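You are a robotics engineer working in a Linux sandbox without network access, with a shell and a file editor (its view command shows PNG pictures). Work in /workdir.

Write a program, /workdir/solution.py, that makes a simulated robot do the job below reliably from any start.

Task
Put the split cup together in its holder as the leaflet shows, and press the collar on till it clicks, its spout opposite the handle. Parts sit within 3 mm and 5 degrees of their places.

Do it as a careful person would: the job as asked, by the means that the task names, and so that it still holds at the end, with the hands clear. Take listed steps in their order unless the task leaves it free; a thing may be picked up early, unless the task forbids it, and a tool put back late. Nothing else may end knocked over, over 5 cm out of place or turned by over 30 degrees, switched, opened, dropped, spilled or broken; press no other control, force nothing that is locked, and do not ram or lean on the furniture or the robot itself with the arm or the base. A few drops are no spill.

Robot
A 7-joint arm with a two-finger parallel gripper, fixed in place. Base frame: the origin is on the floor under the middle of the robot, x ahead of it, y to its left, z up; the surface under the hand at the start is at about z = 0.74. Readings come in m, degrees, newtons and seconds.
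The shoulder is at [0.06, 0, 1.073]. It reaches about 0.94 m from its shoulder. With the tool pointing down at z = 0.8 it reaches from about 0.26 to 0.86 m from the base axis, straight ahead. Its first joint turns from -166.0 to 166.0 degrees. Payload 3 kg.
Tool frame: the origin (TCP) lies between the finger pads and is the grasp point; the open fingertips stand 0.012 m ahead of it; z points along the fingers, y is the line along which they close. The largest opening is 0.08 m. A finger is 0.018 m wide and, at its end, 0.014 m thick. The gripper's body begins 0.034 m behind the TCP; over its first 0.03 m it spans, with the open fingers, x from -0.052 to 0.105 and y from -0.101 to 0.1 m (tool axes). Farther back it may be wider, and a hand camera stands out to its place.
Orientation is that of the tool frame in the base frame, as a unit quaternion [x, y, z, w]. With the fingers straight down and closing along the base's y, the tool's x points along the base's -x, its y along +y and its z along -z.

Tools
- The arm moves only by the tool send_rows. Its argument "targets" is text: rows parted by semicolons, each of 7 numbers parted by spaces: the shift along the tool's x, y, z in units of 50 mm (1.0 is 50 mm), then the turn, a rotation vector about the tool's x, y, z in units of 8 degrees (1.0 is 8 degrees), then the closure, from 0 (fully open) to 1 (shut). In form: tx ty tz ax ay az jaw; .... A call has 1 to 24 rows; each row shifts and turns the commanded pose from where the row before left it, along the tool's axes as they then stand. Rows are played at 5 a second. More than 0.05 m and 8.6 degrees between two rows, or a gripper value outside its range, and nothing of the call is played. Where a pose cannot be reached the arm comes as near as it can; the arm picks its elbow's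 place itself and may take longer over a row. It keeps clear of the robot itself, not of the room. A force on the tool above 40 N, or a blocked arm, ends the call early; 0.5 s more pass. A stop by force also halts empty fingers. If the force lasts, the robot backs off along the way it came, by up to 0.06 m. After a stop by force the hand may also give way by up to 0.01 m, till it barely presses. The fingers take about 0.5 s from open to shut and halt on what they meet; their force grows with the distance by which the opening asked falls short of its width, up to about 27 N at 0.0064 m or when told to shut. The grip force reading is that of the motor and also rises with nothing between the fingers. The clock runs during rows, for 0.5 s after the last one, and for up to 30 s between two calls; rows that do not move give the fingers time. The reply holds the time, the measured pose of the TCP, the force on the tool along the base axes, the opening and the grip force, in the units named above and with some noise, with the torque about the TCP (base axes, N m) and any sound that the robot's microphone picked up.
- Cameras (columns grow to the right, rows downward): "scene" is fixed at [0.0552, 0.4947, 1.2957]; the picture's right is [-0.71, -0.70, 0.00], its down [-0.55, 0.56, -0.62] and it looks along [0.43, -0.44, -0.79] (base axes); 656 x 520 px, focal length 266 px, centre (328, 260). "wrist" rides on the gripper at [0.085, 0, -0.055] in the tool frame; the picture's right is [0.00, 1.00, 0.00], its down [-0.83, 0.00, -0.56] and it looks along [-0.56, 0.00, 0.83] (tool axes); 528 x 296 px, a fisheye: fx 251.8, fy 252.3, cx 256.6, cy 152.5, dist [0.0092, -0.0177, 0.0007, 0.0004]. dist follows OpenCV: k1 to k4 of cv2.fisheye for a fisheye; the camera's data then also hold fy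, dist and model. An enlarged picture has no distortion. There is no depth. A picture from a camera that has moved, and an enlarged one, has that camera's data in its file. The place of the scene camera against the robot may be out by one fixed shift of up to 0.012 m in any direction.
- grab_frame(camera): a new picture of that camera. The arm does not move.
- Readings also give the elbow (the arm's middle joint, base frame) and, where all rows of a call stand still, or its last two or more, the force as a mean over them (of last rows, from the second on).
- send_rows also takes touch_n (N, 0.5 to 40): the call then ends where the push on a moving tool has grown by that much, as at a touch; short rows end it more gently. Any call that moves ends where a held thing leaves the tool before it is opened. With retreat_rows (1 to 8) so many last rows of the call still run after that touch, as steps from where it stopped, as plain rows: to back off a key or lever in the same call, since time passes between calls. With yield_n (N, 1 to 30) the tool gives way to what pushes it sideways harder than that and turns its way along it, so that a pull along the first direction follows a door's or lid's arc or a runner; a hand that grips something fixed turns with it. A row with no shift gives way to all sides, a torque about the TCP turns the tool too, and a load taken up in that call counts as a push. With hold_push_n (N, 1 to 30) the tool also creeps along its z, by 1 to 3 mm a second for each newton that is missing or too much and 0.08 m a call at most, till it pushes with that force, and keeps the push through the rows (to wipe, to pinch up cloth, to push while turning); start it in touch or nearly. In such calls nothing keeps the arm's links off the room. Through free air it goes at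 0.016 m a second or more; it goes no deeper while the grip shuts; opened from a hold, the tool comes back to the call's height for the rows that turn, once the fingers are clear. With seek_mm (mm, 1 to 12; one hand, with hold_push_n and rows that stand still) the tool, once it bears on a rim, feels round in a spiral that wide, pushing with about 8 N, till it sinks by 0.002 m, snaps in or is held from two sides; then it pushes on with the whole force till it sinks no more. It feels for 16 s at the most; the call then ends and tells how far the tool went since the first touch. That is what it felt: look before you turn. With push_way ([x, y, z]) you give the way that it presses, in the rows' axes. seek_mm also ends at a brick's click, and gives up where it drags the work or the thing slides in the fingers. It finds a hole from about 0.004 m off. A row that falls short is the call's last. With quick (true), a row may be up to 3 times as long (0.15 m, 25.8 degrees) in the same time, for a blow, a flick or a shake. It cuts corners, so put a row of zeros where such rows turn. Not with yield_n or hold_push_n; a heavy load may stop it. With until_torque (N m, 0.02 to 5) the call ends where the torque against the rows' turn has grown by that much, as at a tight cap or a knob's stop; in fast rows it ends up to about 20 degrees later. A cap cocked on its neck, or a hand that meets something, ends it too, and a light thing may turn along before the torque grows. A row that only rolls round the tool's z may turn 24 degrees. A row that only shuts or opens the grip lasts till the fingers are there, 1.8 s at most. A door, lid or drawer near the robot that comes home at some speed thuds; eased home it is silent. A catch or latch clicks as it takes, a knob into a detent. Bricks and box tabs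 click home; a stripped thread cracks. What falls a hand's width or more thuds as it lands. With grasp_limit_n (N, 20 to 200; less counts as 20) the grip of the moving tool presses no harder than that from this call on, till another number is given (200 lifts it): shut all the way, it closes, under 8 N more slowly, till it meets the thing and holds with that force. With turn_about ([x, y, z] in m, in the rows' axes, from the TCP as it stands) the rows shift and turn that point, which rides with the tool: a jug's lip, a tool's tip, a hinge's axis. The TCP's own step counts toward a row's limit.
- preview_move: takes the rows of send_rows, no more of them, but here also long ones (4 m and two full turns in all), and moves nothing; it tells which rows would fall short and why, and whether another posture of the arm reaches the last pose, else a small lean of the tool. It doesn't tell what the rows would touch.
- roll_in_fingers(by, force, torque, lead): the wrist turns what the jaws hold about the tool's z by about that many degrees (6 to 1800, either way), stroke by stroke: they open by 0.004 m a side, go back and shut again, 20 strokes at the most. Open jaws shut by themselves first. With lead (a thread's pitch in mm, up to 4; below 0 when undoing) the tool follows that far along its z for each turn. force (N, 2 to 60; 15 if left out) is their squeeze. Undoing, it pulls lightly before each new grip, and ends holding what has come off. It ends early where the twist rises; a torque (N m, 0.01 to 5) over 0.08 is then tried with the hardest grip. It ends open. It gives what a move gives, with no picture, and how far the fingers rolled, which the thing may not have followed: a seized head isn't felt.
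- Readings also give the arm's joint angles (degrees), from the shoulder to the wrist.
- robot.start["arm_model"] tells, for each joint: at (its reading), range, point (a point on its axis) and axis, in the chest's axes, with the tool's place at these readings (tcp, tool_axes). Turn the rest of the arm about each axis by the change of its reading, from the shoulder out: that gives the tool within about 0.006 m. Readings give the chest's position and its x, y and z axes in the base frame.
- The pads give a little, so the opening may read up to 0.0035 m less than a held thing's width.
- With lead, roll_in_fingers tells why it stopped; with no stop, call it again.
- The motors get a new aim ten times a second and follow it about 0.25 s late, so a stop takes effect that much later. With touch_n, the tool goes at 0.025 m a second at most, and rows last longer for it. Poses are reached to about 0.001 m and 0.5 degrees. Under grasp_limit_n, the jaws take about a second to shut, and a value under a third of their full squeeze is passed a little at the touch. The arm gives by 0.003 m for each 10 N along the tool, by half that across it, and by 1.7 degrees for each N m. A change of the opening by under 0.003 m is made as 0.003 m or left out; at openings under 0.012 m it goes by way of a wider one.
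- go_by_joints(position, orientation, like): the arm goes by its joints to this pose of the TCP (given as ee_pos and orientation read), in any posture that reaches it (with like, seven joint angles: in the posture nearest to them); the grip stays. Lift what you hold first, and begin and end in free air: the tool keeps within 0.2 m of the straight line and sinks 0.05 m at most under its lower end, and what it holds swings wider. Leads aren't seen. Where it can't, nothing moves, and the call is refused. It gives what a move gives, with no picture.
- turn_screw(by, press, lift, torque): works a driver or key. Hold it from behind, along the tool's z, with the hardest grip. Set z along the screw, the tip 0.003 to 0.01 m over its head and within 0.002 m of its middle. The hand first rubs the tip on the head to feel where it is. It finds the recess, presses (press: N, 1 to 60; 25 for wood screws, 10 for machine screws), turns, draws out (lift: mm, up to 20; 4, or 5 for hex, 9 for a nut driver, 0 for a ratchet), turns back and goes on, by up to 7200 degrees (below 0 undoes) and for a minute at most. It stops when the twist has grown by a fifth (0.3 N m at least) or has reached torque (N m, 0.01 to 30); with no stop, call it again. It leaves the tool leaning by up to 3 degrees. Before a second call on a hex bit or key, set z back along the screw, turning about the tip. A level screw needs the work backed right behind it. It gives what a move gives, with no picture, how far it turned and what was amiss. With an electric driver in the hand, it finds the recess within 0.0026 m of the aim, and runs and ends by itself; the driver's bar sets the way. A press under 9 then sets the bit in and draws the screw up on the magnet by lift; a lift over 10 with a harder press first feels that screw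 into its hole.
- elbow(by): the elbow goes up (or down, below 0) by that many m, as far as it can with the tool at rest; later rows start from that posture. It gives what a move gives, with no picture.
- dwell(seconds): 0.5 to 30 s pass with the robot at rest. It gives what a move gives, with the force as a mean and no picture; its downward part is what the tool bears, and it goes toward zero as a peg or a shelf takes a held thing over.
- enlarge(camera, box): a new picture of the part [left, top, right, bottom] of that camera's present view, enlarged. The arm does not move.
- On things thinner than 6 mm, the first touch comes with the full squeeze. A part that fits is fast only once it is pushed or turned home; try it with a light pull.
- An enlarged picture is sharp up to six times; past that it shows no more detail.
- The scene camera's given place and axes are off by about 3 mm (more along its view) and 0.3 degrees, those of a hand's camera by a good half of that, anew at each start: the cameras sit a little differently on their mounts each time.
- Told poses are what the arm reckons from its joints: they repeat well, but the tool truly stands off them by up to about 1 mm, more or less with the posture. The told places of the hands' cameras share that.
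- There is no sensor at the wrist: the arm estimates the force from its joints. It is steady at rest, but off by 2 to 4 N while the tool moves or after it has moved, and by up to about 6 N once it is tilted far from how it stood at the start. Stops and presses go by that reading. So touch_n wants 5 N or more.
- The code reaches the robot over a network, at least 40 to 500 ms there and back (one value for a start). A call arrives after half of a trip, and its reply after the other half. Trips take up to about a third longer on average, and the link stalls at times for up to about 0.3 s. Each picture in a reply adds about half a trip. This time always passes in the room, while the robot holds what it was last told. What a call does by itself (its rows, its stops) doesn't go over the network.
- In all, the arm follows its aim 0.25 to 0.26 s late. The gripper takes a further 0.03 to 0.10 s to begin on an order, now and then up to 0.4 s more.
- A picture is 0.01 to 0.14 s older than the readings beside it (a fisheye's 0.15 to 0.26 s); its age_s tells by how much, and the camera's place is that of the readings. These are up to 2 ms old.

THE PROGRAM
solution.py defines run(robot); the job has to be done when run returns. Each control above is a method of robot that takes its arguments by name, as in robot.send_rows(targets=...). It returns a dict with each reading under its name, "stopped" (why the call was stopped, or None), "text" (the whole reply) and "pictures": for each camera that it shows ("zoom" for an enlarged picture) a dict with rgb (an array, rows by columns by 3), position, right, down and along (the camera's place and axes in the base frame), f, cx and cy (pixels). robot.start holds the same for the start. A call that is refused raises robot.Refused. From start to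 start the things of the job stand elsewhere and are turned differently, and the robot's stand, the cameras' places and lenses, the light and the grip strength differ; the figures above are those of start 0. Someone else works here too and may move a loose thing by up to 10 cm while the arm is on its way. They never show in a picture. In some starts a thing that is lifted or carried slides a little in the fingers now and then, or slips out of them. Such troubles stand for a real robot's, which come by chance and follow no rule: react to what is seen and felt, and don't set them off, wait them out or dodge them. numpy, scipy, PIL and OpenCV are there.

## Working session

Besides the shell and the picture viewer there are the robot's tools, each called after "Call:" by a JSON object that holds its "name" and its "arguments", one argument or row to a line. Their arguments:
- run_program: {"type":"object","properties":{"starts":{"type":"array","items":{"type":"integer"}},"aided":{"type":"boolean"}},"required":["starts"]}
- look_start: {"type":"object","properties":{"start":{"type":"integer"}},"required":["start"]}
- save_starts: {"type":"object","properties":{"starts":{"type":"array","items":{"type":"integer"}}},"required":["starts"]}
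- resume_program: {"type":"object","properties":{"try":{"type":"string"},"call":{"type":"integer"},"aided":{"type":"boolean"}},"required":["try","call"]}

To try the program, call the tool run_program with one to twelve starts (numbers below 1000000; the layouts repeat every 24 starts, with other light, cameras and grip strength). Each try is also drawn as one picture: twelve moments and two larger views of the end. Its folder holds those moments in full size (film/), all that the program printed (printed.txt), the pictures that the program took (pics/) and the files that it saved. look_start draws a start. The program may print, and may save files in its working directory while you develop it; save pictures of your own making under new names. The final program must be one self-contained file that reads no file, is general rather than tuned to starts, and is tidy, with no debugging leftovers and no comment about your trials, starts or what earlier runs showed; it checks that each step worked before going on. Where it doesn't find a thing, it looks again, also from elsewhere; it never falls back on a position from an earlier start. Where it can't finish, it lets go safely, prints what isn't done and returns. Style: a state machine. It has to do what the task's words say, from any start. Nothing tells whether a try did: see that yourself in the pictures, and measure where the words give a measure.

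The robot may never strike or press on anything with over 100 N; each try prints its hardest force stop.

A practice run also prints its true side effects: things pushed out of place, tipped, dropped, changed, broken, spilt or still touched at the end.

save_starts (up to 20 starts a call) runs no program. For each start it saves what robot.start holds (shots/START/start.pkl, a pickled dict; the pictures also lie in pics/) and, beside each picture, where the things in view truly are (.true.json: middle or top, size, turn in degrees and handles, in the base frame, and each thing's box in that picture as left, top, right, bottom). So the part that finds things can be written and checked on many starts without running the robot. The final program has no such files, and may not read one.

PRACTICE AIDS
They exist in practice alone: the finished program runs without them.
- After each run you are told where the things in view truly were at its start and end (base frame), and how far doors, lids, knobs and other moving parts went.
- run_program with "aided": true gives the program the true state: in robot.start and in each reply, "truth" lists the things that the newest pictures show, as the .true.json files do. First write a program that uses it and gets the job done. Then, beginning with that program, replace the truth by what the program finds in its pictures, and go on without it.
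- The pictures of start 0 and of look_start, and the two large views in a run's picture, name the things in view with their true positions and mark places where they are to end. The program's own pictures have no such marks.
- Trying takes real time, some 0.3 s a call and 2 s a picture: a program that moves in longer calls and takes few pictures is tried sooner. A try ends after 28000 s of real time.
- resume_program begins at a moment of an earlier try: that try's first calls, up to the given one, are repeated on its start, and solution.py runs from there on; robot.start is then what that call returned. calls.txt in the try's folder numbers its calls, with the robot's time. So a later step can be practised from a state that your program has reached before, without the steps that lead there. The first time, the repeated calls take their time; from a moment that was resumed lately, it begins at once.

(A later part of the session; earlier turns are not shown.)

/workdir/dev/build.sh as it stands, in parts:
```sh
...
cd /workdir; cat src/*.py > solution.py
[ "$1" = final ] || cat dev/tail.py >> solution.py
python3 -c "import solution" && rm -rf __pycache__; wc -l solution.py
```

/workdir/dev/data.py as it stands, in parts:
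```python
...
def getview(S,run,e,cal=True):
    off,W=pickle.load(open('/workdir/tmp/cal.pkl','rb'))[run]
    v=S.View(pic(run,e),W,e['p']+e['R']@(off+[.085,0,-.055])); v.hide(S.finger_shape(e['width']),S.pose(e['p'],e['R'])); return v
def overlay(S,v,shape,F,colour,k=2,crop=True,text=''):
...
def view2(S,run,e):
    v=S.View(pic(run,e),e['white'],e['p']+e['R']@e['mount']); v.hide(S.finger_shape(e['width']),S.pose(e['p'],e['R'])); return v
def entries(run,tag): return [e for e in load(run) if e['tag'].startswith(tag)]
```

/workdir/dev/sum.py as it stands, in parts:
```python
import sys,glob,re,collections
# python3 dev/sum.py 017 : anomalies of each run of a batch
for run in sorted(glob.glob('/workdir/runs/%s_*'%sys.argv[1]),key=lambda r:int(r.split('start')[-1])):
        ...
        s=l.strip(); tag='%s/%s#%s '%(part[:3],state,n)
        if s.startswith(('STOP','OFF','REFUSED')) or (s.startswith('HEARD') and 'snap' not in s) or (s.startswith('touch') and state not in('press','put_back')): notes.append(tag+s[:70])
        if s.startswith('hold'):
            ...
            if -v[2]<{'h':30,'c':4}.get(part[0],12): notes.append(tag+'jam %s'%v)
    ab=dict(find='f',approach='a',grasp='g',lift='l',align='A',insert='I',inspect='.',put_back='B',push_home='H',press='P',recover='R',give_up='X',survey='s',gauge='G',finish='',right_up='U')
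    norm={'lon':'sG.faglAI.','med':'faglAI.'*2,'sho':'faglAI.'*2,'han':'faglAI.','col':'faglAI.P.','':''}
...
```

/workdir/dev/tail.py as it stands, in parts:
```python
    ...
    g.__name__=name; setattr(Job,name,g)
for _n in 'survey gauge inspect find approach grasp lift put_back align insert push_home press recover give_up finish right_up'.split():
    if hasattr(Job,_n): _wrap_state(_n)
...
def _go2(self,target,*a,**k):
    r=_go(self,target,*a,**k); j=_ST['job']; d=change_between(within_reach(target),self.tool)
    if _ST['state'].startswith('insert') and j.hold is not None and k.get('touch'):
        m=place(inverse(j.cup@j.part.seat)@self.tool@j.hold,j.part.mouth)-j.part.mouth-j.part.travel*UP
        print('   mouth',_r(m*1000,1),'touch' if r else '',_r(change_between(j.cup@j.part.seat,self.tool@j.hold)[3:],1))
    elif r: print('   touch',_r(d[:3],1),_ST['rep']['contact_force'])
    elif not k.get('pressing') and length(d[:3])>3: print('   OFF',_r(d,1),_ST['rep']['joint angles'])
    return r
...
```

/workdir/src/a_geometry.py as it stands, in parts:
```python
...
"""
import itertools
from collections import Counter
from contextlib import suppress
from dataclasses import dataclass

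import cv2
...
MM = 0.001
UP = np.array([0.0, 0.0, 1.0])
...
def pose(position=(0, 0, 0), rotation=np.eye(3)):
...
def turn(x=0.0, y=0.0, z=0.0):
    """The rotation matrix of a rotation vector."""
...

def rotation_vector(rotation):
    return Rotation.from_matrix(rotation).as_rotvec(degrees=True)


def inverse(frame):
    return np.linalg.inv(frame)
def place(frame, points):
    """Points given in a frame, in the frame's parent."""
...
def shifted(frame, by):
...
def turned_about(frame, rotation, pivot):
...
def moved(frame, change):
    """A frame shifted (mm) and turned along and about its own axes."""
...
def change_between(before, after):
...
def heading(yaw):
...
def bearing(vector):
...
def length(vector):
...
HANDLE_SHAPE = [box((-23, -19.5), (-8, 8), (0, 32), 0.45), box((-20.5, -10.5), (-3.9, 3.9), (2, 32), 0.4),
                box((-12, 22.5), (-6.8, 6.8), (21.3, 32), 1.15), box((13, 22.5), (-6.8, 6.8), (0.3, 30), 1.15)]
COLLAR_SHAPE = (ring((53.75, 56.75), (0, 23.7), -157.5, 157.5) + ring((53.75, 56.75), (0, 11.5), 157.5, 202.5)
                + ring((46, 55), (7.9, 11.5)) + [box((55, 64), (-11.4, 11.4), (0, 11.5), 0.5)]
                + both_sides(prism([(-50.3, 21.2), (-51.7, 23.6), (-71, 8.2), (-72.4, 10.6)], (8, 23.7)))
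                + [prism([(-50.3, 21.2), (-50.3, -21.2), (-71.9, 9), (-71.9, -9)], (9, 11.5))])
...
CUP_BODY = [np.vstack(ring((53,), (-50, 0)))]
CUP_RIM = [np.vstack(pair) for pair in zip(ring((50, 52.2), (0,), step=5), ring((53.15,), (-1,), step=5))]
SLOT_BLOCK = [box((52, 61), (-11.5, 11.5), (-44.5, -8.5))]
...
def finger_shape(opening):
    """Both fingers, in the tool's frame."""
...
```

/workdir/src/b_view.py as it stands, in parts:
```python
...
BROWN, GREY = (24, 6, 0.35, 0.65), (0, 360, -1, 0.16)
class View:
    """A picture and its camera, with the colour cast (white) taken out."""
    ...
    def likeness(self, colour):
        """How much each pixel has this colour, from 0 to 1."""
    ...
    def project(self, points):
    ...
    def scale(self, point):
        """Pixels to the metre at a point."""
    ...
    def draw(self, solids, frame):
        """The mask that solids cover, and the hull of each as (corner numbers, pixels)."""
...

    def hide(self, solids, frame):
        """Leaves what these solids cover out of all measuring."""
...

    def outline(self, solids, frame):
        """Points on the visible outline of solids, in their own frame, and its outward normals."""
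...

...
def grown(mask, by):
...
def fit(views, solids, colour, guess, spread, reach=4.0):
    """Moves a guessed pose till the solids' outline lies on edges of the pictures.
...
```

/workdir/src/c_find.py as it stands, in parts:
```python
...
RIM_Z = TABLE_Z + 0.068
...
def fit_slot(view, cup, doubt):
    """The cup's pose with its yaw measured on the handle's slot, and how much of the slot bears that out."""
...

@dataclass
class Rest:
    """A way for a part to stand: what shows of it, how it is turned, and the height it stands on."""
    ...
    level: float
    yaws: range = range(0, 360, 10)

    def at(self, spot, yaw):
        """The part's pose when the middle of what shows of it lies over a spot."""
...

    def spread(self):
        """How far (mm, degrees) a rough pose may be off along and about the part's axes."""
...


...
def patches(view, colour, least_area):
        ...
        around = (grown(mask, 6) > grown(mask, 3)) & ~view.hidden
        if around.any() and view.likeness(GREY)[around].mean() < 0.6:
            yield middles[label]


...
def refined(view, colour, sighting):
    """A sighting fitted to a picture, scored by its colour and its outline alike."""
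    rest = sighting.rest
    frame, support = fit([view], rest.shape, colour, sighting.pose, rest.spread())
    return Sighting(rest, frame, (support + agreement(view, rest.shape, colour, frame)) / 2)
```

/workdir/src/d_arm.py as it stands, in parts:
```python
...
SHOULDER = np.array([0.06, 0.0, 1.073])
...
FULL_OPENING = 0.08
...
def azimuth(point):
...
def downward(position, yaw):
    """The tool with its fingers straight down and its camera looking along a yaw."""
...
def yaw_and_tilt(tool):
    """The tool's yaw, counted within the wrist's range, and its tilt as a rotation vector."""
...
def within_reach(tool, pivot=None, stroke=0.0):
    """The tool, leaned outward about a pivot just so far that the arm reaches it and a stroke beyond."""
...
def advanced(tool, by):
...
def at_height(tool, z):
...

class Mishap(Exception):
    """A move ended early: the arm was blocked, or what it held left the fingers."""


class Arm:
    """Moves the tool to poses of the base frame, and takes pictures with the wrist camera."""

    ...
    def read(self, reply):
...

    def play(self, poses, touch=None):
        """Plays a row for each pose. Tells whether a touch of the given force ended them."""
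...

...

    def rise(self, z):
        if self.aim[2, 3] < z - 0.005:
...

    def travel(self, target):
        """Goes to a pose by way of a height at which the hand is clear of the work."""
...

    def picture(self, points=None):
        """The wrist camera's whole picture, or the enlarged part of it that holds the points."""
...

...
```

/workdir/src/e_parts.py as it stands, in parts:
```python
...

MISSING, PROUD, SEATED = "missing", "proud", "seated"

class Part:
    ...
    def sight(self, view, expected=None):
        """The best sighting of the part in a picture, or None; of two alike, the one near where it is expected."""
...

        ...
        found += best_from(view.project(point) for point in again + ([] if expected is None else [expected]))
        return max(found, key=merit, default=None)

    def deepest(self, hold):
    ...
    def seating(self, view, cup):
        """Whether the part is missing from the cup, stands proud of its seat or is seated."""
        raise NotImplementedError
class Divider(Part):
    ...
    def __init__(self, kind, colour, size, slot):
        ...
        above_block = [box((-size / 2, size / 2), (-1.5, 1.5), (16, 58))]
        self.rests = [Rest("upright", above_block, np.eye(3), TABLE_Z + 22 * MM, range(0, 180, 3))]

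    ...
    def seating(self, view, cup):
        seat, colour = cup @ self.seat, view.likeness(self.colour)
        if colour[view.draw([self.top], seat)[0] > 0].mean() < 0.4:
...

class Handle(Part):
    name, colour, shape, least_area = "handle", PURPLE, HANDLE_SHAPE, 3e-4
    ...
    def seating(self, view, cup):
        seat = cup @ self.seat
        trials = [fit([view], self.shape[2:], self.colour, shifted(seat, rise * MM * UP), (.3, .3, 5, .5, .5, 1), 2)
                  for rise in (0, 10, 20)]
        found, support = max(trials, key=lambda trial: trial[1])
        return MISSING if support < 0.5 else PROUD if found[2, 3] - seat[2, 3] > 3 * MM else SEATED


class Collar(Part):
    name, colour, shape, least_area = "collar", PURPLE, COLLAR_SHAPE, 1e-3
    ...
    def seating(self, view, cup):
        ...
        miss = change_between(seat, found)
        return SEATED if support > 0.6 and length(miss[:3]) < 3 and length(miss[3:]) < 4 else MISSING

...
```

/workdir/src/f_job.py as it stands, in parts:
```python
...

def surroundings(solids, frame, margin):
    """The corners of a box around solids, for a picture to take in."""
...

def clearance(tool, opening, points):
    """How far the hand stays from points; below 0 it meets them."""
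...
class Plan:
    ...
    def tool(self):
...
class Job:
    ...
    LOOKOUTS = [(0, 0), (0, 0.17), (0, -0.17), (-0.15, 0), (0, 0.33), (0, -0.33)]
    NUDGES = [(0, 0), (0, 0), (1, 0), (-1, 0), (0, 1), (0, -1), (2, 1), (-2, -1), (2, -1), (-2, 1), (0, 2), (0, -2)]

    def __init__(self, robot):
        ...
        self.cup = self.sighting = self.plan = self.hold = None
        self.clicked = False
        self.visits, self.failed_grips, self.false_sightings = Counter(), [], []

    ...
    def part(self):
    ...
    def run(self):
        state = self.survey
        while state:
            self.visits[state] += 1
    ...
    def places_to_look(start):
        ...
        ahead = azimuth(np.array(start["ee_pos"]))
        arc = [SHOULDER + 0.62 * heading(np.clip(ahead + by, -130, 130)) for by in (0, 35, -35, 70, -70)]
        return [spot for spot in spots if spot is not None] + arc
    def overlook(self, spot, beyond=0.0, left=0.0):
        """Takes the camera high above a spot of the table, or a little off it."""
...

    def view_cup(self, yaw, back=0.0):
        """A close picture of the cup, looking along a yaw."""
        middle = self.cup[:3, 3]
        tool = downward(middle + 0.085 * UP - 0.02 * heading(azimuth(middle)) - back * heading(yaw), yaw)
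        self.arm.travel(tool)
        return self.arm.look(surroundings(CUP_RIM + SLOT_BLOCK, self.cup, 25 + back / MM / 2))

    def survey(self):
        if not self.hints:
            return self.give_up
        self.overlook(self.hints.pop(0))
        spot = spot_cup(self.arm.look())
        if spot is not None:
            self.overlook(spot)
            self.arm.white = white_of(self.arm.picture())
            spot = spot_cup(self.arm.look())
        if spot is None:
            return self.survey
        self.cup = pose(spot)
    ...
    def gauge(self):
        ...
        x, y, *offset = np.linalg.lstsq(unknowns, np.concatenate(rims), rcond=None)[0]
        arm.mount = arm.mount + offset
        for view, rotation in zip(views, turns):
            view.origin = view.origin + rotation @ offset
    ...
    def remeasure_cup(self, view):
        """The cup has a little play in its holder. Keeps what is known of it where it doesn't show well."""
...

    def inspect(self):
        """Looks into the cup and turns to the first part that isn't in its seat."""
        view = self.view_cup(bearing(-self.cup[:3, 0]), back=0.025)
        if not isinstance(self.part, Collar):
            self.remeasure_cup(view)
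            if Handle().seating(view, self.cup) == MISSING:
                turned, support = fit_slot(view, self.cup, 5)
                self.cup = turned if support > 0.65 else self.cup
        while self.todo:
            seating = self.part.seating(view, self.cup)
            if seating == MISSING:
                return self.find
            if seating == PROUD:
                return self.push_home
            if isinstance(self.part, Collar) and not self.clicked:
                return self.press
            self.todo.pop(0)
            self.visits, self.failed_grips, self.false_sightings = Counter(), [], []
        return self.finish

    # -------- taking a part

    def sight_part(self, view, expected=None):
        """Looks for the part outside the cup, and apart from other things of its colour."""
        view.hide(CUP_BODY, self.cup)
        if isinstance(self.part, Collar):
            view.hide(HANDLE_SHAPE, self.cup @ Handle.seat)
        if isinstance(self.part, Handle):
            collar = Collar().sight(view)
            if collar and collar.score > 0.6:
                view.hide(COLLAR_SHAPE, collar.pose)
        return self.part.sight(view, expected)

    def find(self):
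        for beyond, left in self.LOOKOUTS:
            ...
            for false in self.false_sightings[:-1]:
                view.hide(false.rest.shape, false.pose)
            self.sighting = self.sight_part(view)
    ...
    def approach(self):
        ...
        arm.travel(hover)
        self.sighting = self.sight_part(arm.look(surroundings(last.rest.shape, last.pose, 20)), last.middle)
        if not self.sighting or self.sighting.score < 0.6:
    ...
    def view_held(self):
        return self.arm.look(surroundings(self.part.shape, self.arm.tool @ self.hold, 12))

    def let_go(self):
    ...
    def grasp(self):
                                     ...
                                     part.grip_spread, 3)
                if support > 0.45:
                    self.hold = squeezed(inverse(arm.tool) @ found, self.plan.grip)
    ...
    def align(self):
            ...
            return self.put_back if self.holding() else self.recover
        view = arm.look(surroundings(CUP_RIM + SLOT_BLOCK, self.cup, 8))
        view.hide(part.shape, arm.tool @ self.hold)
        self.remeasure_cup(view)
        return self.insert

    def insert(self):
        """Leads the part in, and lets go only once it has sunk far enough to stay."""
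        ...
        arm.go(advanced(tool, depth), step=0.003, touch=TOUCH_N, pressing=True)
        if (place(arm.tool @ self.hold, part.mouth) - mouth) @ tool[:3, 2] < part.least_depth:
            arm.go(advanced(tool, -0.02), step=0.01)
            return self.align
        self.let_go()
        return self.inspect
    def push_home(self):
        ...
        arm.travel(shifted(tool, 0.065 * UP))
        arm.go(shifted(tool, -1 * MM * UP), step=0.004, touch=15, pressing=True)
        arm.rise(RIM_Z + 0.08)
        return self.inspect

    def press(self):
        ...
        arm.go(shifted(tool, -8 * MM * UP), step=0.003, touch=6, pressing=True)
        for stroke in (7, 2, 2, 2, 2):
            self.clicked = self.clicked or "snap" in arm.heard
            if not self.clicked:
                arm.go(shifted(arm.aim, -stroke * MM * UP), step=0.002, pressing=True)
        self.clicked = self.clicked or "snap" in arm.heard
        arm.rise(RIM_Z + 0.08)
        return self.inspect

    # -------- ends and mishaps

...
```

View /workdir/tmp/a.png

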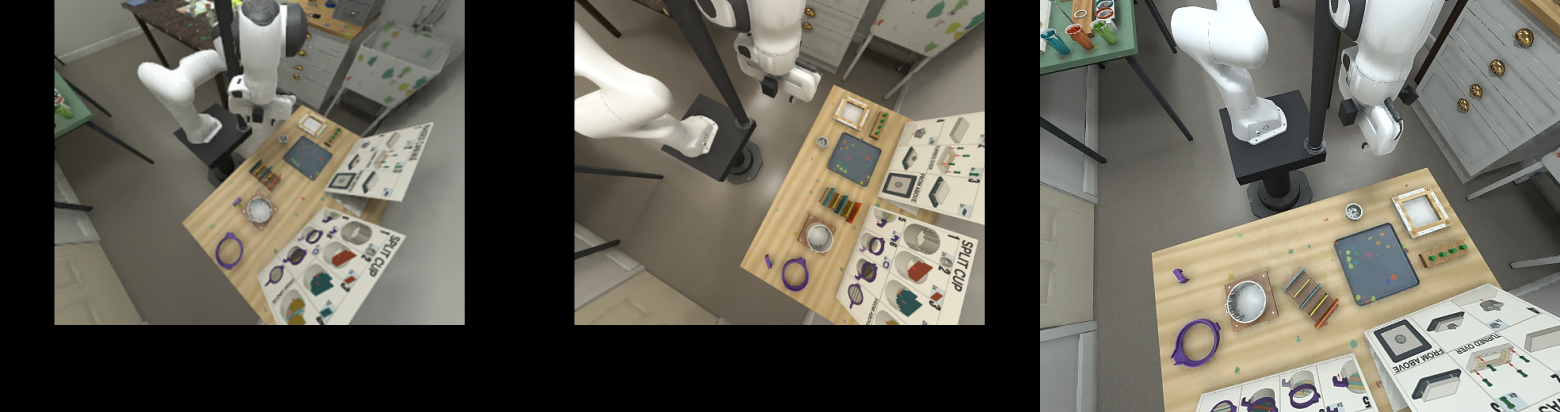

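```bash
cd /workdir && cat > tmp/ed.py <<'E'
def ed(path,*pairs):
    p='/workdir/'+path; s=open(p).read()
    for a,b in zip(pairs[::2],pairs[1::2]):
        assert s.count(a)==1,(path,s.count(a),a[:70]); s=s.replace(a,b)
    open(p,'w').write(s)
def between(path,a,b,new):
    p='/workdir/'+path; s=open(p).read(); assert s.count(a)==1,(path,s.count(a),a); i=s.index(a); j=s.index(b,i+1) if b else len(s)
    open(p,'w').write(s[:i]+new+s[j:])
E
python3 - <<'E'
import sys; sys.path.insert(0,'/workdir/tmp')
from ed import *
ed('src/a_geometry.py','import itertools\n','import copy\nimport itertools\n','import dataclass\n','import dataclass, replace\n')
between('src/b_view.py','    def hide(self','    def outline','''    def without(self, solids, frame):
        """The same view with what these solids cover left out of all measuring."""
        view = copy.copy(self)
        view.hidden = self.hidden | (grown(self.draw(solids, frame)[0], 4) > 0)
        return view

    def share(self, colour, mask):
        """How much of a mask has this colour."""
        return float(self.likeness(colour)[mask > 0].mean()) if mask.any() else 0.0

''')
between('src/c_find.py','    def spread(self)','@dataclass\nclass Sighting','\n')
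ed('src/c_find.py','''    yaws: range = range(0, 360, 10)
''','''    yaws: range = range(0, 360, 10)
    spread: tuple = (5, 5, 0.6, 0.3, 0.3, 8)
''','rest.spread()','rest.spread',"if around.any() and view.likeness(GREY)[around].mean() < 0.6:","if view.share(GREY, around) < 0.6:")
s=open('/workdir/src/c_find.py').read().replace("rotation)\n\n\n\n@data","rotation)\n\n\n@data"); open('/workdir/src/c_find.py','w').write(s)

# arm
between('src/d_arm.py','class Mishap','class Arm','''def path_between(start, target, step):
    """Poses along a straight line, with the wrist turning the way that keeps it within its range."""
    ends = np.array([np.r_[tool[:3, 3], np.hstack(yaw_and_tilt(tool))] for tool in (start, target)])
    way = ends[1] - ends[0]
    count = int(max(length(way[:3]) / step, (abs(way[3]) + length(way[4:])) / 7)) + 1
    return [turned_about(downward(row[:3], row[3]), turn(*row[4:]), row[:3])
            for row in np.linspace(*ends, count + 1)[1:]]


class Mishap(Exception):
    """A move ended early: the arm was blocked or fell short, or what it held left the fingers."""


''')
between('src/d_arm.py','    def play(self','    def rise','''    def rows(self, poses):
        steps = [change_between(before, after) for before, after in zip([self.aim, *poses], poses)]
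        rows = [[*step[:3] / 50, *step[3:] / 8, 1 - self.opening / FULL_OPENING] for step in steps]
        return "; ".join(" ".join(f"{x:.5f}" for x in row) for row in rows)

    def play(self, poses, touch=None):
        """Plays a row for each pose. Tells whether a touch of the given force ended them."""
        guard = {"touch_n": touch} if touch else {}
        for first in range(0, len(poses), 24):
            batch = poses[first:first + 24]
            reply = self.robot.send_rows(targets=self.rows(batch), **guard)
            self.read(reply)
            stopped = reply["stopped"] or ("fell short" if length(change_between(batch[-1], self.tool)) > 20 else "")
            self.aim = self.tool if stopped else batch[-1]
            if "as much as was asked" in stopped:
                return True
            if stopped:
                raise Mishap(stopped)
        return False

    def go(self, target, step=0.03, touch=None, pressing=False):
        """Moves straight to a pose and stands still. Tells whether a touch ended the move."""
        target = within_reach(target)
        touched = self.play([*path_between(self.aim, target, step), target], touch)
        if not touched and not pressing:
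            # Rows are steps from the last aim, so what is known of that aim is kept true to the readings.
            miss = change_between(self.aim, self.tool)
            self.aim = moved(self.aim, miss * (0.4 if length(miss[:3]) < 1.5 else 1))
        return touched

    def can_go(self, target):
        return "fall short" not in self.robot.preview_move(targets=self.rows([target]))["text"]

    def raise_elbow(self):
        """Takes the posture in which the arm stands in one upright plane, if there is a way to it."""
        ahead = azimuth(self.tool[:3, 3])
        with suppress(self.robot.Refused):
            self.read(self.robot.go_by_joints(
                position=self.tool[:3, 3].tolist(), orientation=Rotation.from_matrix(self.tool[:3, :3]).as_quat().tolist(),
                like=[ahead, -10, 0, 130, 0, 60, ahead - yaw_and_tilt(self.tool)[0]]))
            self.aim = self.tool

''')
between('src/d_arm.py','    def picture(self',None,'''    def picture(self, points=None, margin=0.0):
        """The wrist camera's whole picture, or the enlarged part of it that holds the points and a margin."""
        if points is None:
            return self.robot.grab_frame(camera="wrist")["pictures"]["wrist"]
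        points = place(self.first_tool @ inverse(self.tool), points)
        pixels, border = self.first_view.project(points), margin * self.first_view.scale(points.mean(0))
        size = np.array(self.first_view.size[::-1])
        low = np.clip(pixels.min(0) - border, 0, size - 40)
        high = np.clip(pixels.max(0) + border, low + 40, size)
        return self.robot.enlarge(camera="wrist", box=[int(x) for x in (*low, *high)])["pictures"]["zoom"]

    def look(self, solids=None, frame=None, margin=0.01):
        """A view of everything, or a close one of solids that stand at a pose."""
        picture = self.picture() if solids is None else self.picture(place(frame, np.vstack(solids)), margin)
        return View(picture, self.white, place(self.tool, self.mount)).without(finger_shape(self.width), self.tool)
''')

# parts
ed('src/e_parts.py','MISSING, PROUD, SEATED = "missing", "proud", "seated"','MISSING, ENTERED, SEATED = "missing", "entered", "seated"',
'''        return max(found, key=merit, default=None)
''','''        best = max(found, key=merit, default=None)
        if best and expected is not None:
            # From close above all of it shows, even what stands in a slot.
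            best = refined(view, self.colour, replace(best, rest=replace(best.rest, shape=self.shape)))
        return best
''',
'"""Whether the part is missing from the cup, stands proud of its seat or is seated."""','"""What a picture of the cup tells: the part is missing, has entered, or is plainly in its seat."""',
'TABLE_Z + 22 * MM, range(0, 180, 3))]','TABLE_Z + 22 * MM, range(0, 180, 3),\n                           (5, 5, 0.1, 2, 0.1, 8))]')
between('src/e_parts.py','        seat, colour = cup @ self.seat, view.likeness','class Handle','''        seat = cup @ self.seat
        if view.share(self.colour, view.draw([self.top], seat)[0]) < 0.4:
            return MISSING
        above = view.draw([self.top], shifted(seat, 4 * MM * UP))[0] > grown(view.draw(self.shape, seat)[0], 4)
        return ENTERED if view.share(self.colour, above) > 0.35 else SEATED


''')
between('src/e_parts.py','        seat = cup @ self.seat\n        trials','class Collar','''        trials = [fit([view], self.shape[2:], self.colour, shifted(cup @ self.seat, rise * MM * UP),
                      (.5, 2, 5, 1, 1, 2), 3) for rise in (0, 10, 20)]
        return ENTERED if max(support for _, support in trials) > 0.5 else MISSING


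''')
ed('src/e_parts.py','return SEATED if support > 0.6 and','return ENTERED if support > 0.6 and')

# job
between('src/f_job.py','def surroundings','def clearance','')
ed('src/f_job.py','''        self.clicked = False
''','''        self.home = False       # whether the part in hand has been felt or heard to reach its seat
''','        state = self.survey\n','        state = self.get_ready\n',
'''    NUDGES = [''','''    # Azimuth, distance from the shoulder's axis, height and yaw: out, round the mast and over the shoulder.
    WAY_ROUND_MAST = [(122, 0.5, 1.15, 40), (145, 0.5, 1.2, 90), (170, 0.42, 1.28, 130), (175, 0.25, 1.32, 140),
                      (175, 0.08, 1.32, 130), (60, 0.15, 1.32, 80), (70, 0.45, 1.1, 70)]
    NUDGES = [''',"np.clip(ahead + by, -130, 130)","np.clip(ahead + by, -105, 105)")
between('src/f_job.py','    def view_cup','    def survey','''    def view_cup(self, yaw, back=0.0):
        """A close picture of the cup and of the place of its handle, looking along a yaw."""
        middle = self.cup[:3, 3]
        self.arm.travel(downward(middle + 0.085 * UP - 0.02 * heading(azimuth(middle)) - back * heading(yaw), yaw))
        solids = [*CUP_BODY, place(Handle.seat, np.vstack(HANDLE_SHAPE))] if back else CUP_BODY
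        return self.arm.look(solids, self.cup, 0.022)

    def get_ready(self):
        """Frees the arm if it begins behind the mast of its stand, and sets its elbow up."""
        def station(bearing, distance, z, yaw):
            return at_height(downward(SHOULDER + distance * heading(bearing), yaw), z)

        if azimuth(self.arm.tool[:3, 3]) > 90 and not self.arm.can_go(station(40, 0.45, 1.05, 40)):
            for waypoint in self.WAY_ROUND_MAST:
                self.arm.go(station(*waypoint))
        return self.survey

''')
ed('src/f_job.py','''        self.overlook(self.hints.pop(0))
''','''        self.overlook(self.hints.pop(0))
        self.arm.raise_elbow()
''','''        arm.mount = arm.mount + offset
''','''        if length(unknowns @ [x, y, *offset] - np.concatenate(rims)) > 3 * MM:
            return self.survey
        arm.mount = arm.mount + offset
''','and sets its elbow up."""','"""'.join(['',''])) 
s=open('/workdir/src/f_job.py').read().replace('of its stand, """','of its stand."""'); open('/workdir/src/f_job.py','w').write(s)
between('src/f_job.py','    def inspect','    def find(self','''    def inspect(self):
        """Looks into the cup and turns to the first part that isn't in its seat."""
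        view = self.view_cup(bearing(-self.cup[:3, 0]), back=0.025)
        if Collar().seating(view, self.cup) == MISSING:
            self.remeasure_cup(view)
            bare = Handle().seating(view, self.cup) == MISSING
            turned, support = fit_slot(view if bare else view.without(HANDLE_SHAPE, self.cup @ Handle.seat), self.cup, 5)
            self.cup = turned if support > 0.65 else self.cup
        while self.todo:
            seating = self.part.seating(view, self.cup)
            if seating == MISSING:
                self.home = False
                return self.find
            if seating == ENTERED and not self.home:
                return self.press if isinstance(self.part, Collar) else self.push_home
            self.todo.pop(0)
            self.home, self.visits, self.failed_grips, self.false_sightings = False, Counter(), [], []
        return self.finish

    # -------- taking a part

    def sight_part(self, view, expected=None):
        """Looks for the part outside the cup, and apart from other things of its colour."""
        view = view.without(CUP_BODY, self.cup)
        if isinstance(self.part, Collar):
            view = view.without(HANDLE_SHAPE, self.cup @ Handle.seat)
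        if isinstance(self.part, Handle):
            collar = Collar().sight(view)
            if collar and collar.score > 0.6:
                view = view.without(COLLAR_SHAPE, collar.pose)
        return self.part.sight(view, expected)

''')
ed('src/f_job.py','view.hide(false.rest.shape, false.pose)','view = view.without(false.rest.shape, false.pose)',
'arm.look(surroundings(last.rest.shape, last.pose, 20))','arm.look(self.part.shape, last.pose, 0.025)',
'''        return self.arm.look(surroundings(self.part.shape, self.arm.tool @ self.hold, 12))
''','''        corners = np.vstack(self.part.shape)
        return self.arm.look([corners, corners - 0.025 * UP], self.arm.tool @ self.hold, 0.006)
''','if support > 0.45:','if support > 0.25:',
'''        view = arm.look(surroundings(CUP_RIM + SLOT_BLOCK, self.cup, 8))
        view.hide(part.shape, arm.tool @ self.hold)
        self.remeasure_cup(view)
''','''        self.remeasure_cup(arm.look(CUP_RIM, self.cup).without(part.shape, arm.tool @ self.hold))
''','''        if (place(arm.tool @ self.hold, part.mouth) - mouth) @ tool[:3, 2] < part.least_depth:
            arm.go(advanced(tool, -0.02), step=0.01)
            return self.align
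''','''        sunk = (place(arm.tool @ self.hold, part.mouth) - mouth) @ tool[:3, 2]
        if sunk < part.least_depth:
            arm.go(advanced(tool, -0.02), step=0.01)
            return self.align
        self.home = isinstance(part, Handle) and sunk > part.travel - 1.5 * MM
''','''        arm.go(shifted(tool, -1 * MM * UP), step=0.004, touch=15, pressing=True)
        arm.rise(RIM_Z + 0.08)
        return self.inspect
''','''        touched = arm.go(shifted(tool, -8 * MM * UP), step=0.003, touch=12, pressing=True)
        self.home = touched and abs(arm.tool[2, 3] - tool[2, 3]) < 2 * MM
        arm.rise(RIM_Z + 0.08)
        return self.inspect if touched else self.find
''')
between('src/f_job.py','        for stroke in (7','    # -------- ends','''        for stroke in (7, 2, 2, 2, 2):
            if "snap" not in arm.heard:
                arm.go(shifted(arm.aim, -stroke * MM * UP), step=0.002, pressing=True)
        self.home = "snap" in arm.heard
        arm.rise(RIM_Z + 0.08)
        return self.inspect

''')
ed('dev/tail.py',"for _n in 'survey","for _n in 'get_ready survey","    elif r: print('   touch'","    elif r: print('   touch'")
ed('dev/sum.py',"survey='s',","survey='s',get_ready='',","state not in('press','put_back')","state not in('press','put_back','push_home')")
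ed('dev/data.py',"e['p']+e['R']@(off+[.085,0,-.055])); v.hide(","e['p']+e['R']@(off+[.085,0,-.055])); v=v.without(","e['mount']); v.hide(","e['mount']); v=v.without(")
E
dev/build.sh; grep -n "hide\|surroundings\|clicked" src/*.py
```

```text
1186 solution.py
src/f_job.py:374:        print("Done: the dividers and the handle are in their seats, and the collar has clicked.")
```

Call:
{"name": "run_program", "arguments": {
  "starts": [25,29,32,39,30,31,33,34]
}}

```text
start 25: the program ran to its end; ended at 268 s after 180 calls; force stops 0; side effects: none; picture: runs/023_start25/film.png
truly, at the start (base frame, m): short divider middle [0.018, 0.774, 0.775], turned -9.0 degrees; medium divider middle [0.003, 0.679, 0.775], turned -9.0 degrees; long divider middle [0.023, 0.805, 0.775], turned -9.0 degrees; medium divider middle [0.013, 0.742, 0.775], turned -9.0 degrees; short divider middle [0.008, 0.711, 0.775], turned -9.0 degrees; slide-in handle middle [0.328, 0.603, 0.756], turned 172.0 degrees; spout collar middle [0.383, 0.771, 0.752], turned -176.0 degrees
truly, at the end (base frame, m): short divider middle [0.205, 0.753, 0.779], turned 1.0 degrees; medium divider middle [0.204, 0.804, 0.779], turned 1.0 degrees; long divider middle [0.205, 0.787, 0.779], turned 1.0 degrees; medium divider middle [0.206, 0.77, 0.779], turned 1.0 degrees; short divider middle [0.204, 0.821, 0.779], turned 1.0 degrees; slide-in handle middle [0.282, 0.788, 0.782], turned 1.0 degrees; spout collar middle [0.383, 0.771, 0.752], turned -176.0 degrees; split cup body middle [0.209, 0.787, 0.777], turned 1.0 degrees
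Not done: handle, collar END t268 calls 180

start 29: the program ran to its end; ended at 331 s after 220 calls; force stops 0; side effects: none; picture: runs/023_start29/film.png
truly, at the start (base frame, m): short divider middle [0.003, 0.524, 0.775], turned 0.0 degrees; medium divider middle [0.003, 0.428, 0.775], turned 0.0 degrees; long divider middle [0.004, 0.556, 0.775], turned 0.0 degrees; medium divider middle [0.003, 0.492, 0.775], turned 0.0 degrees; short divider middle [0.003, 0.46, 0.775], turned 0.0 degrees; slide-in handle middle [0.198, 0.479, 0.756], turned 177.0 degrees; spout collar middle [0.36, 0.595, 0.752], turned 44.0 degrees; pouring strainer middle [-0.245, 0.427, 0.757], turned 0.0 degrees; slotted block middle [0.003, 0.492, 0.751], turned 0.0 degrees; drip tray middle [-0.245, 0.602, 0.747], turned 0.0 degrees
truly, at the end (base frame, m): short divider middle [0.155, 0.553, 0.779], turned 180.0 degrees; medium divider middle [0.156, 0.604, 0.779], turned 0.0 degrees; long divider middle [0.156, 0.587, 0.779], turned 179.0 degrees; medium divider middle [0.155, 0.571, 0.779], turned 180.0 degrees; short divider middle [0.155, 0.621, 0.779], turned 0.0 degrees; slide-in handle middle [0.232, 0.587, 0.782], turned 0.0 degrees; spout collar middle [0.151, 0.587, 0.812], turned -1.0 degrees; split cup body middle [0.16, 0.587, 0.777], turned 0.0 degrees; slotted block middle [0.003, 0.493, 0.751], turned 0.0 degrees; split cup leaflet middle [0.158, 0.872, 0.873], turned -9.0 degrees
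Done: the dividers and the handle are in their seats, and the collar has clicked. END t331 calls 220

start 32: the program ran to its end; ended at 294 s after 205 calls; force stops 0; side effects: none; picture: runs/023_start32/film.png
truly, at the start (base frame, m): short divider middle [-0.009, 0.803, 0.775], turned -4.0 degrees; medium divider middle [-0.017, 0.707, 0.775], turned -4.0 degrees; long divider middle [-0.007, 0.835, 0.775], turned -4.0 degrees; medium divider middle [-0.012, 0.771, 0.775], turned -4.0 degrees; short divider middle [-0.014, 0.739, 0.775], turned -4.0 degrees; slide-in handle middle [0.35, 0.597, 0.756], turned -129.0 degrees; spout collar middle [0.34, 0.723, 0.752], turned -3.0 degrees; pouring strainer middle [-0.245, 0.577, 0.757], turned 0.0 degrees
truly, at the end (base frame, m): short divider middle [0.154, 0.704, 0.779], turned 1.0 degrees; medium divider middle [0.154, 0.754, 0.779], turned 1.0 degrees; long divider middle [0.154, 0.737, 0.779], turned 1.0 degrees; medium divider middle [0.155, 0.72, 0.779], turned 1.0 degrees; short divider middle [0.154, 0.771, 0.779], turned 1.0 degrees; slide-in handle middle [0.231, 0.738, 0.782], turned 1.0 degrees; spout collar middle [0.151, 0.737, 0.812], turned 0.0 degrees; split cup body middle [0.159, 0.737, 0.777], turned 1.0 degrees; slotted block middle [-0.01, 0.78, 0.751], turned -4.0 degrees; split cup leaflet middle [0.13, 1.007, 0.873], turned 1.0 degrees
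Done: the dividers and the handle are in their seats, and the collar has clicked. END t294 calls 205

start 39: the program ran to its end; ended at 335 s after 192 calls; force stops 0; side effects: none; picture: runs/023_start39/film.png
truly, at the start (base frame, m): short divider middle [0.532, 0.595, 0.775], turned -8.0 degrees; medium divider middle [0.52, 0.5, 0.775], turned -8.0 degrees; long divider middle [0.536, 0.627, 0.775], turned -8.0 degrees; medium divider middle [0.528, 0.564, 0.775], turned -8.0 degrees; short divider middle [0.524, 0.532, 0.775], turned -8.0 degrees; slide-in handle middle [0.705, 0.483, 0.756], turned 159.0 degrees; spout collar middle [0.682, 0.2, 0.752], turned -39.0 degrees; pouring strainer middle [0.235, 0.581, 0.757], turned -45.0 degrees
truly, at the end (base frame, m): short divider middle [0.656, 0.435, 0.779], turned 134.0 degrees; medium divider middle [0.643, 0.423, 0.779], turned 134.0 degrees; long divider middle [0.631, 0.411, 0.779], turned 134.0 degrees; medium divider middle [0.619, 0.399, 0.779], turned 134.0 degrees; short divider middle [0.607, 0.387, 0.779], turned 134.0 degrees; slide-in handle middle [0.684, 0.356, 0.782], turned -46.0 degrees; spout collar middle [0.628, 0.414, 0.812], turned -46.0 degrees; split cup body middle [0.634, 0.409, 0.777], turned -46.0 degrees; slotted block middle [0.528, 0.565, 0.751], turned -8.0 degrees; split cup leaflet middle [0.828, 0.57, 0.873], turned -42.0 degrees
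Done: the dividers and the handle are in their seats, and the collar has clicked. END t335 calls 192

start 30: the program ran to its end; ended at 302 s after 194 calls; force stops 0; side effects: none; picture: runs/023_start30/film.png
truly, at the start (base frame, m): short divider middle [0.499, 0.544, 0.775], turned -38.0 degrees; medium divider middle [0.439, 0.469, 0.775], turned -38.0 degrees; long divider middle [0.519, 0.569, 0.775], turned -38.0 degrees; medium divider middle [0.479, 0.519, 0.775], turned -38.0 degrees; short divider middle [0.459, 0.494, 0.775], turned -38.0 degrees; slide-in handle middle [0.738, 0.199, 0.756], turned -117.0 degrees; spout collar middle [0.801, 0.319, 0.752], turned -158.0 degrees; pouring strainer middle [0.27, 0.617, 0.757], turned -45.0 degrees
truly, at the end (base frame, m): short divider middle [0.643, 0.423, 0.779], turned 135.0 degrees; medium divider middle [0.679, 0.459, 0.779], turned 136.0 degrees; long divider middle [0.667, 0.447, 0.779], turned 135.0 degrees; medium divider middle [0.654, 0.435, 0.779], turned 135.0 degrees; short divider middle [0.69, 0.471, 0.779], turned 135.0 degrees; slide-in handle middle [0.721, 0.394, 0.782], turned -45.0 degrees; spout collar middle [0.663, 0.45, 0.812], turned -44.0 degrees; split cup body middle [0.669, 0.444, 0.777], turned -45.0 degrees; slotted block middle [0.479, 0.519, 0.751], turned -38.0 degrees; split cup leaflet middle [0.867, 0.635, 0.873], turned -45.0 degrees
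Done: the dividers and the handle are in their seats, and the collar has clicked. END t302 calls 194

start 31: the program ran to its end; ended at 265 s after 192 calls; force stops 0; side effects: none; picture: runs/023_start31/film.png
truly, at the start (base frame, m): short divider middle [0.466, 0.462, 0.775], turned -80.0 degrees; medium divider middle [0.372, 0.445, 0.775], turned -80.0 degrees; long divider middle [0.498, 0.468, 0.775], turned -80.0 degrees; medium divider middle [0.435, 0.457, 0.775], turned -80.0 degrees; short divider middle [0.403, 0.451, 0.775], turned -80.0 degrees; slide-in handle middle [0.419, 0.151, 0.756], turned -106.0 degrees; spout collar middle [0.586, 0.122, 0.752], turned 61.0 degrees; split cup body middle [0.528, 0.302, 0.777], turned -45.0 degrees
truly, at the end (base frame, m): short divider middle [0.549, 0.33, 0.779], turned -45.0 degrees; medium divider middle [0.537, 0.318, 0.779], turned -45.0 degrees; long divider middle [0.525, 0.306, 0.779], turned -45.0 degrees; medium divider middle [0.513, 0.293, 0.779], turned -45.0 degrees; short divider middle [0.501, 0.282, 0.779], turned -45.0 degrees; slide-in handle middle [0.58, 0.252, 0.782], turned -45.0 degrees; spout collar middle [0.522, 0.309, 0.812], turned -45.0 degrees; split cup body middle [0.528, 0.303, 0.777], turned -45.0 degrees; slotted block middle [0.438, 0.457, 0.751], turned -80.0 degrees; split cup leaflet middle [0.713, 0.512, 0.873], turned -54.0 degrees
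Done: the dividers and the handle are in their seats, and the collar has clicked. END t265 calls 192

start 33: the program ran to its end; ended at 347 s after 211 calls; force stops 0; side effects: none; picture: runs/023_start33/film.png
truly, at the start (base frame, m): short divider middle [0.549, 0.558, 0.775], turned -80.0 degrees; medium divider middle [0.454, 0.542, 0.775], turned -80.0 degrees; long divider middle [0.58, 0.564, 0.775], turned -80.0 degrees; medium divider middle [0.517, 0.553, 0.775], turned -80.0 degrees; short divider middle [0.486, 0.547, 0.775], turned -80.0 degrees; slide-in handle middle [0.495, 0.366, 0.756], turned 91.0 degrees; spout collar middle [0.663, 0.202, 0.752], turned -26.0 degrees; pouring strainer middle [0.235, 0.581, 0.757], turned -45.0 degrees; slotted block middle [0.517, 0.553, 0.751], turned -80.0 degrees; drip tray middle [0.359, 0.705, 0.747], turned -45.0 degrees
truly, at the end (base frame, m): short divider middle [0.606, 0.388, 0.779], turned -46.0 degrees; medium divider middle [0.643, 0.424, 0.779], turned -46.0 degrees; long divider middle [0.631, 0.412, 0.779], turned -45.0 degrees; medium divider middle [0.619, 0.4, 0.779], turned -46.0 degrees; short divider middle [0.656, 0.436, 0.779], turned -46.0 degrees; slide-in handle middle [0.685, 0.357, 0.782], turned -46.0 degrees; spout collar middle [0.628, 0.415, 0.812], turned -46.0 degrees; split cup body middle [0.634, 0.409, 0.777], turned -46.0 degrees; slotted block middle [0.517, 0.553, 0.751], turned -80.0 degrees; split cup leaflet middle [0.83, 0.575, 0.873], turned -35.0 degrees
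Done: the dividers and the handle are in their seats, and the collar has clicked. END t347 calls 211

start 34: the program ran to its end; ended at 326 s after 221 calls; force stops 0; side effects: none; picture: runs/023_start34/film.png
truly, at the start (base frame, m): short divider middle [0.091, 0.677, 0.775], turned 3.0 degrees; medium divider middle [0.096, 0.581, 0.775], turned 3.0 degrees; long divider middle [0.09, 0.709, 0.775], turned 3.0 degrees; medium divider middle [0.093, 0.645, 0.775], turned 3.0 degrees; short divider middle [0.094, 0.613, 0.775], turned 3.0 degrees; slide-in handle middle [0.404, 0.606, 0.756], turned -99.0 degrees; spout collar middle [0.436, 0.707, 0.752], turned 180.0 degrees; pouring strainer middle [-0.145, 0.577, 0.757], turned 0.0 degrees; small white canvas middle [-0.365, 0.647, 0.748], turned 0.0 degrees
truly, at the end (base frame, m): short divider middle [0.255, 0.704, 0.779], turned -180.0 degrees; medium divider middle [0.256, 0.754, 0.779], turned -180.0 degrees; long divider middle [0.255, 0.737, 0.779], turned -180.0 degrees; medium divider middle [0.256, 0.72, 0.779], turned -180.0 degrees; short divider middle [0.255, 0.771, 0.779], turned -180.0 degrees; slide-in handle middle [0.332, 0.738, 0.782], turned 0.0 degrees; spout collar middle [0.251, 0.737, 0.812], turned 0.0 degrees; split cup body middle [0.259, 0.737, 0.777], turned 0.0 degrees; split cup leaflet middle [0.225, 0.955, 0.873], turned 12.0 degrees; slotted block middle [0.093, 0.645, 0.751], turned 3.0 degrees
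Done: the dividers and the handle are in their seats, and the collar has clicked. END t326 calls 221
```

```bash
cd /workdir; python3 dev/sum.py 023; cat runs/023_start25/out.txt | tail -80; wc -l src/*.py
```

```text
25 FAIL Not done: handle, collar t268  han:faglAI.HfafafX
29 OK t331 
30 OK t302 
31 OK t265  | sho/grasp#88 sup 0.53
32 OK t294 
33 OK t347  han:fagfaglAI. | lon/grasp#19 sup 0.52
34 OK t326  han:faglBfaglAI. | han/lift#144 sup 0.40 | han/lift#162 sup 0.42
39 OK t335  | col/align#170 slid -3.3
find medium divider #60 t83
   sight upright [11.0, 743.0, 783.0] 171.0 0.79
approach medium divider #62 t87
   sight upright [12.0, 742.0, 775.0] 171.0 0.87
   grip [0.0, 0.0, 40.0] 180.0 lean 0.2
grasp medium divider #64 t91
   hold [0.1, -0.0, -0.1, -0.0, 0.0, 0.0] w 0.0025 sup 0.76 ov 29.9
lift medium divider #68 t98
   hold [0.1, -0.1, -0.2, -0.2, 0.0, 0.0] w 0.0025 sup 0.87 ov 29.8
align medium divider #71 t101
   hold [0.1, 0.1, -0.2, -0.4, 0.0, -0.1] w 0.0025 sup 0.88 ov 29.8
insert medium divider #74 t103
   mouth [0.2, 0.5, 2.7]  [0.1, 0.4, 0.1]
   mouth [0.4, 0.6, -26.8]  [0.2, -0.2, -0.0]
inspect medium divider #80 t113
   cup [205.0, 787.3] 0.06 mount [1.4, 1.6, -3.4]
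find short divider #83 t115
   sight upright [6.0, 711.0, 783.0] 170.0 0.86
approach short divider #85 t119
   sight upright [9.0, 710.0, 775.0] 171.0 0.86
   grip [0.0, 0.0, 40.0] 180.0 lean 0.6
grasp short divider #87 t123
   hold [-1.5, -0.0, 0.4, -0.0, 0.0, -0.0] w 0.0025 sup 0.68 ov 30.4
lift short divider #91 t130
   hold [-1.5, 0.0, 0.3, -0.3, 0.0, -0.1] w 0.0025 sup 0.88 ov 30.3
align short divider #94 t133
   hold [-1.5, -0.0, -0.3, -0.2, 0.0, 0.0] w 0.0025 sup 0.83 ov 29.7
insert short divider #97 t135
   mouth [-0.5, -0.3, 2.3]  [7.8, -1.2, -0.1]
   mouth [-0.4, 1.5, -12.3]  [7.6, -1.5, 0.2]
inspect short divider #102 t144
   cup [205.0, 787.8] 0.25 mount [1.4, 1.6, -3.4]
find short divider #105 t146
   sight upright [16.0, 773.0, 783.0] 171.0 0.82
approach short divider #107 t150
   sight upright [17.0, 772.0, 775.0] 171.0 0.85
   grip [0.0, 0.0, 40.0] 180.0 lean 0.6
grasp short divider #109 t154
   hold [0.7, -0.0, 0.7, -0.0, 0.0, 0.0] w 0.0025 sup 0.59 ov 30.7
lift short divider #113 t160
   hold [0.7, 0.1, 0.6, -0.2, 0.0, -0.2] w 0.0025 sup 0.9 ov 30.6
align short divider #116 t163
   hold [0.7, 0.0, 0.9, -0.4, 0.0, -0.1] w 0.0025 sup 0.84 ov 30.9
insert short divider #119 t166
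   mouth [0.3, -0.4, 2.3]  [0.1, -0.2, -0.0]
   mouth [-0.4, 0.2, -25.7]  [-0.0, 0.5, -0.1]
inspect short divider #125 t176
   cup [206.0, 787.6] 0.18 mount [1.4, 1.6, -3.4]
find handle #128 t178
   sight upright [328.0, 603.0, 756.0] 172.0 0.87
approach handle #130 t182
   sight upright [328.0, 603.0, 757.0] 172.0 0.95
   grip [1.0, 0.0, 20.0] 180.0 lean 0.3
grasp handle #132 t186
   hold [0.3, 0.0, -0.7, 0.0, 0.3, 0.0] w 0.0132 sup 0.87 ov 23.2
lift handle #136 t193
   hold [0.4, 0.6, -0.7, 0.6, 0.3, 0.3] w 0.0133 sup 0.98 ov 23.3
align handle #139 t196
   hold [0.4, 0.6, -0.5, 0.7, 0.4, 0.2] w 0.0132 sup 0.92 ov 23.5
insert handle #143 t203
   mouth [-0.6, 0.1, 3.3]  [5.6, -1.5, 0.2]
   mouth [-0.2, -0.4, 3.2]  [5.5, -1.5, 0.2]
   mouth [0.8, 0.8, -11.1]  [5.5, -1.4, 0.2]
inspect handle #151 t214
   cup [204.3, 787.3] 0.49 mount [1.4, 1.6, -3.4]
push_home handle #154 t216
find handle #158 t226
   sight upright [294.0, 810.0, 756.0] -3.0 0.85
approach handle #160 t230
   sight upright [303.0, 786.0, 756.0] -180.0 0.55
   grip [1.0, 0.0, 20.0] 180.0 lean 0.3
find handle #162 t234
   sight upright [295.0, 810.0, 756.0] -3.0 0.85
approach handle #165 t240
   sight upright [303.0, 786.0, 757.0] 180.0 0.57
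   grip [1.0, 0.0, 20.0] 180.0 lean 0.3
find handle #167 t244
give_up handle #180 t268
Not done: handle, collar
END t268 calls 180
  138 src/a_geometry.py
  193 src/b_view.py
  129 src/c_find.py
  157 src/d_arm.py
  123 src/e_parts.py
  386 src/f_job.py
 1126 total
```

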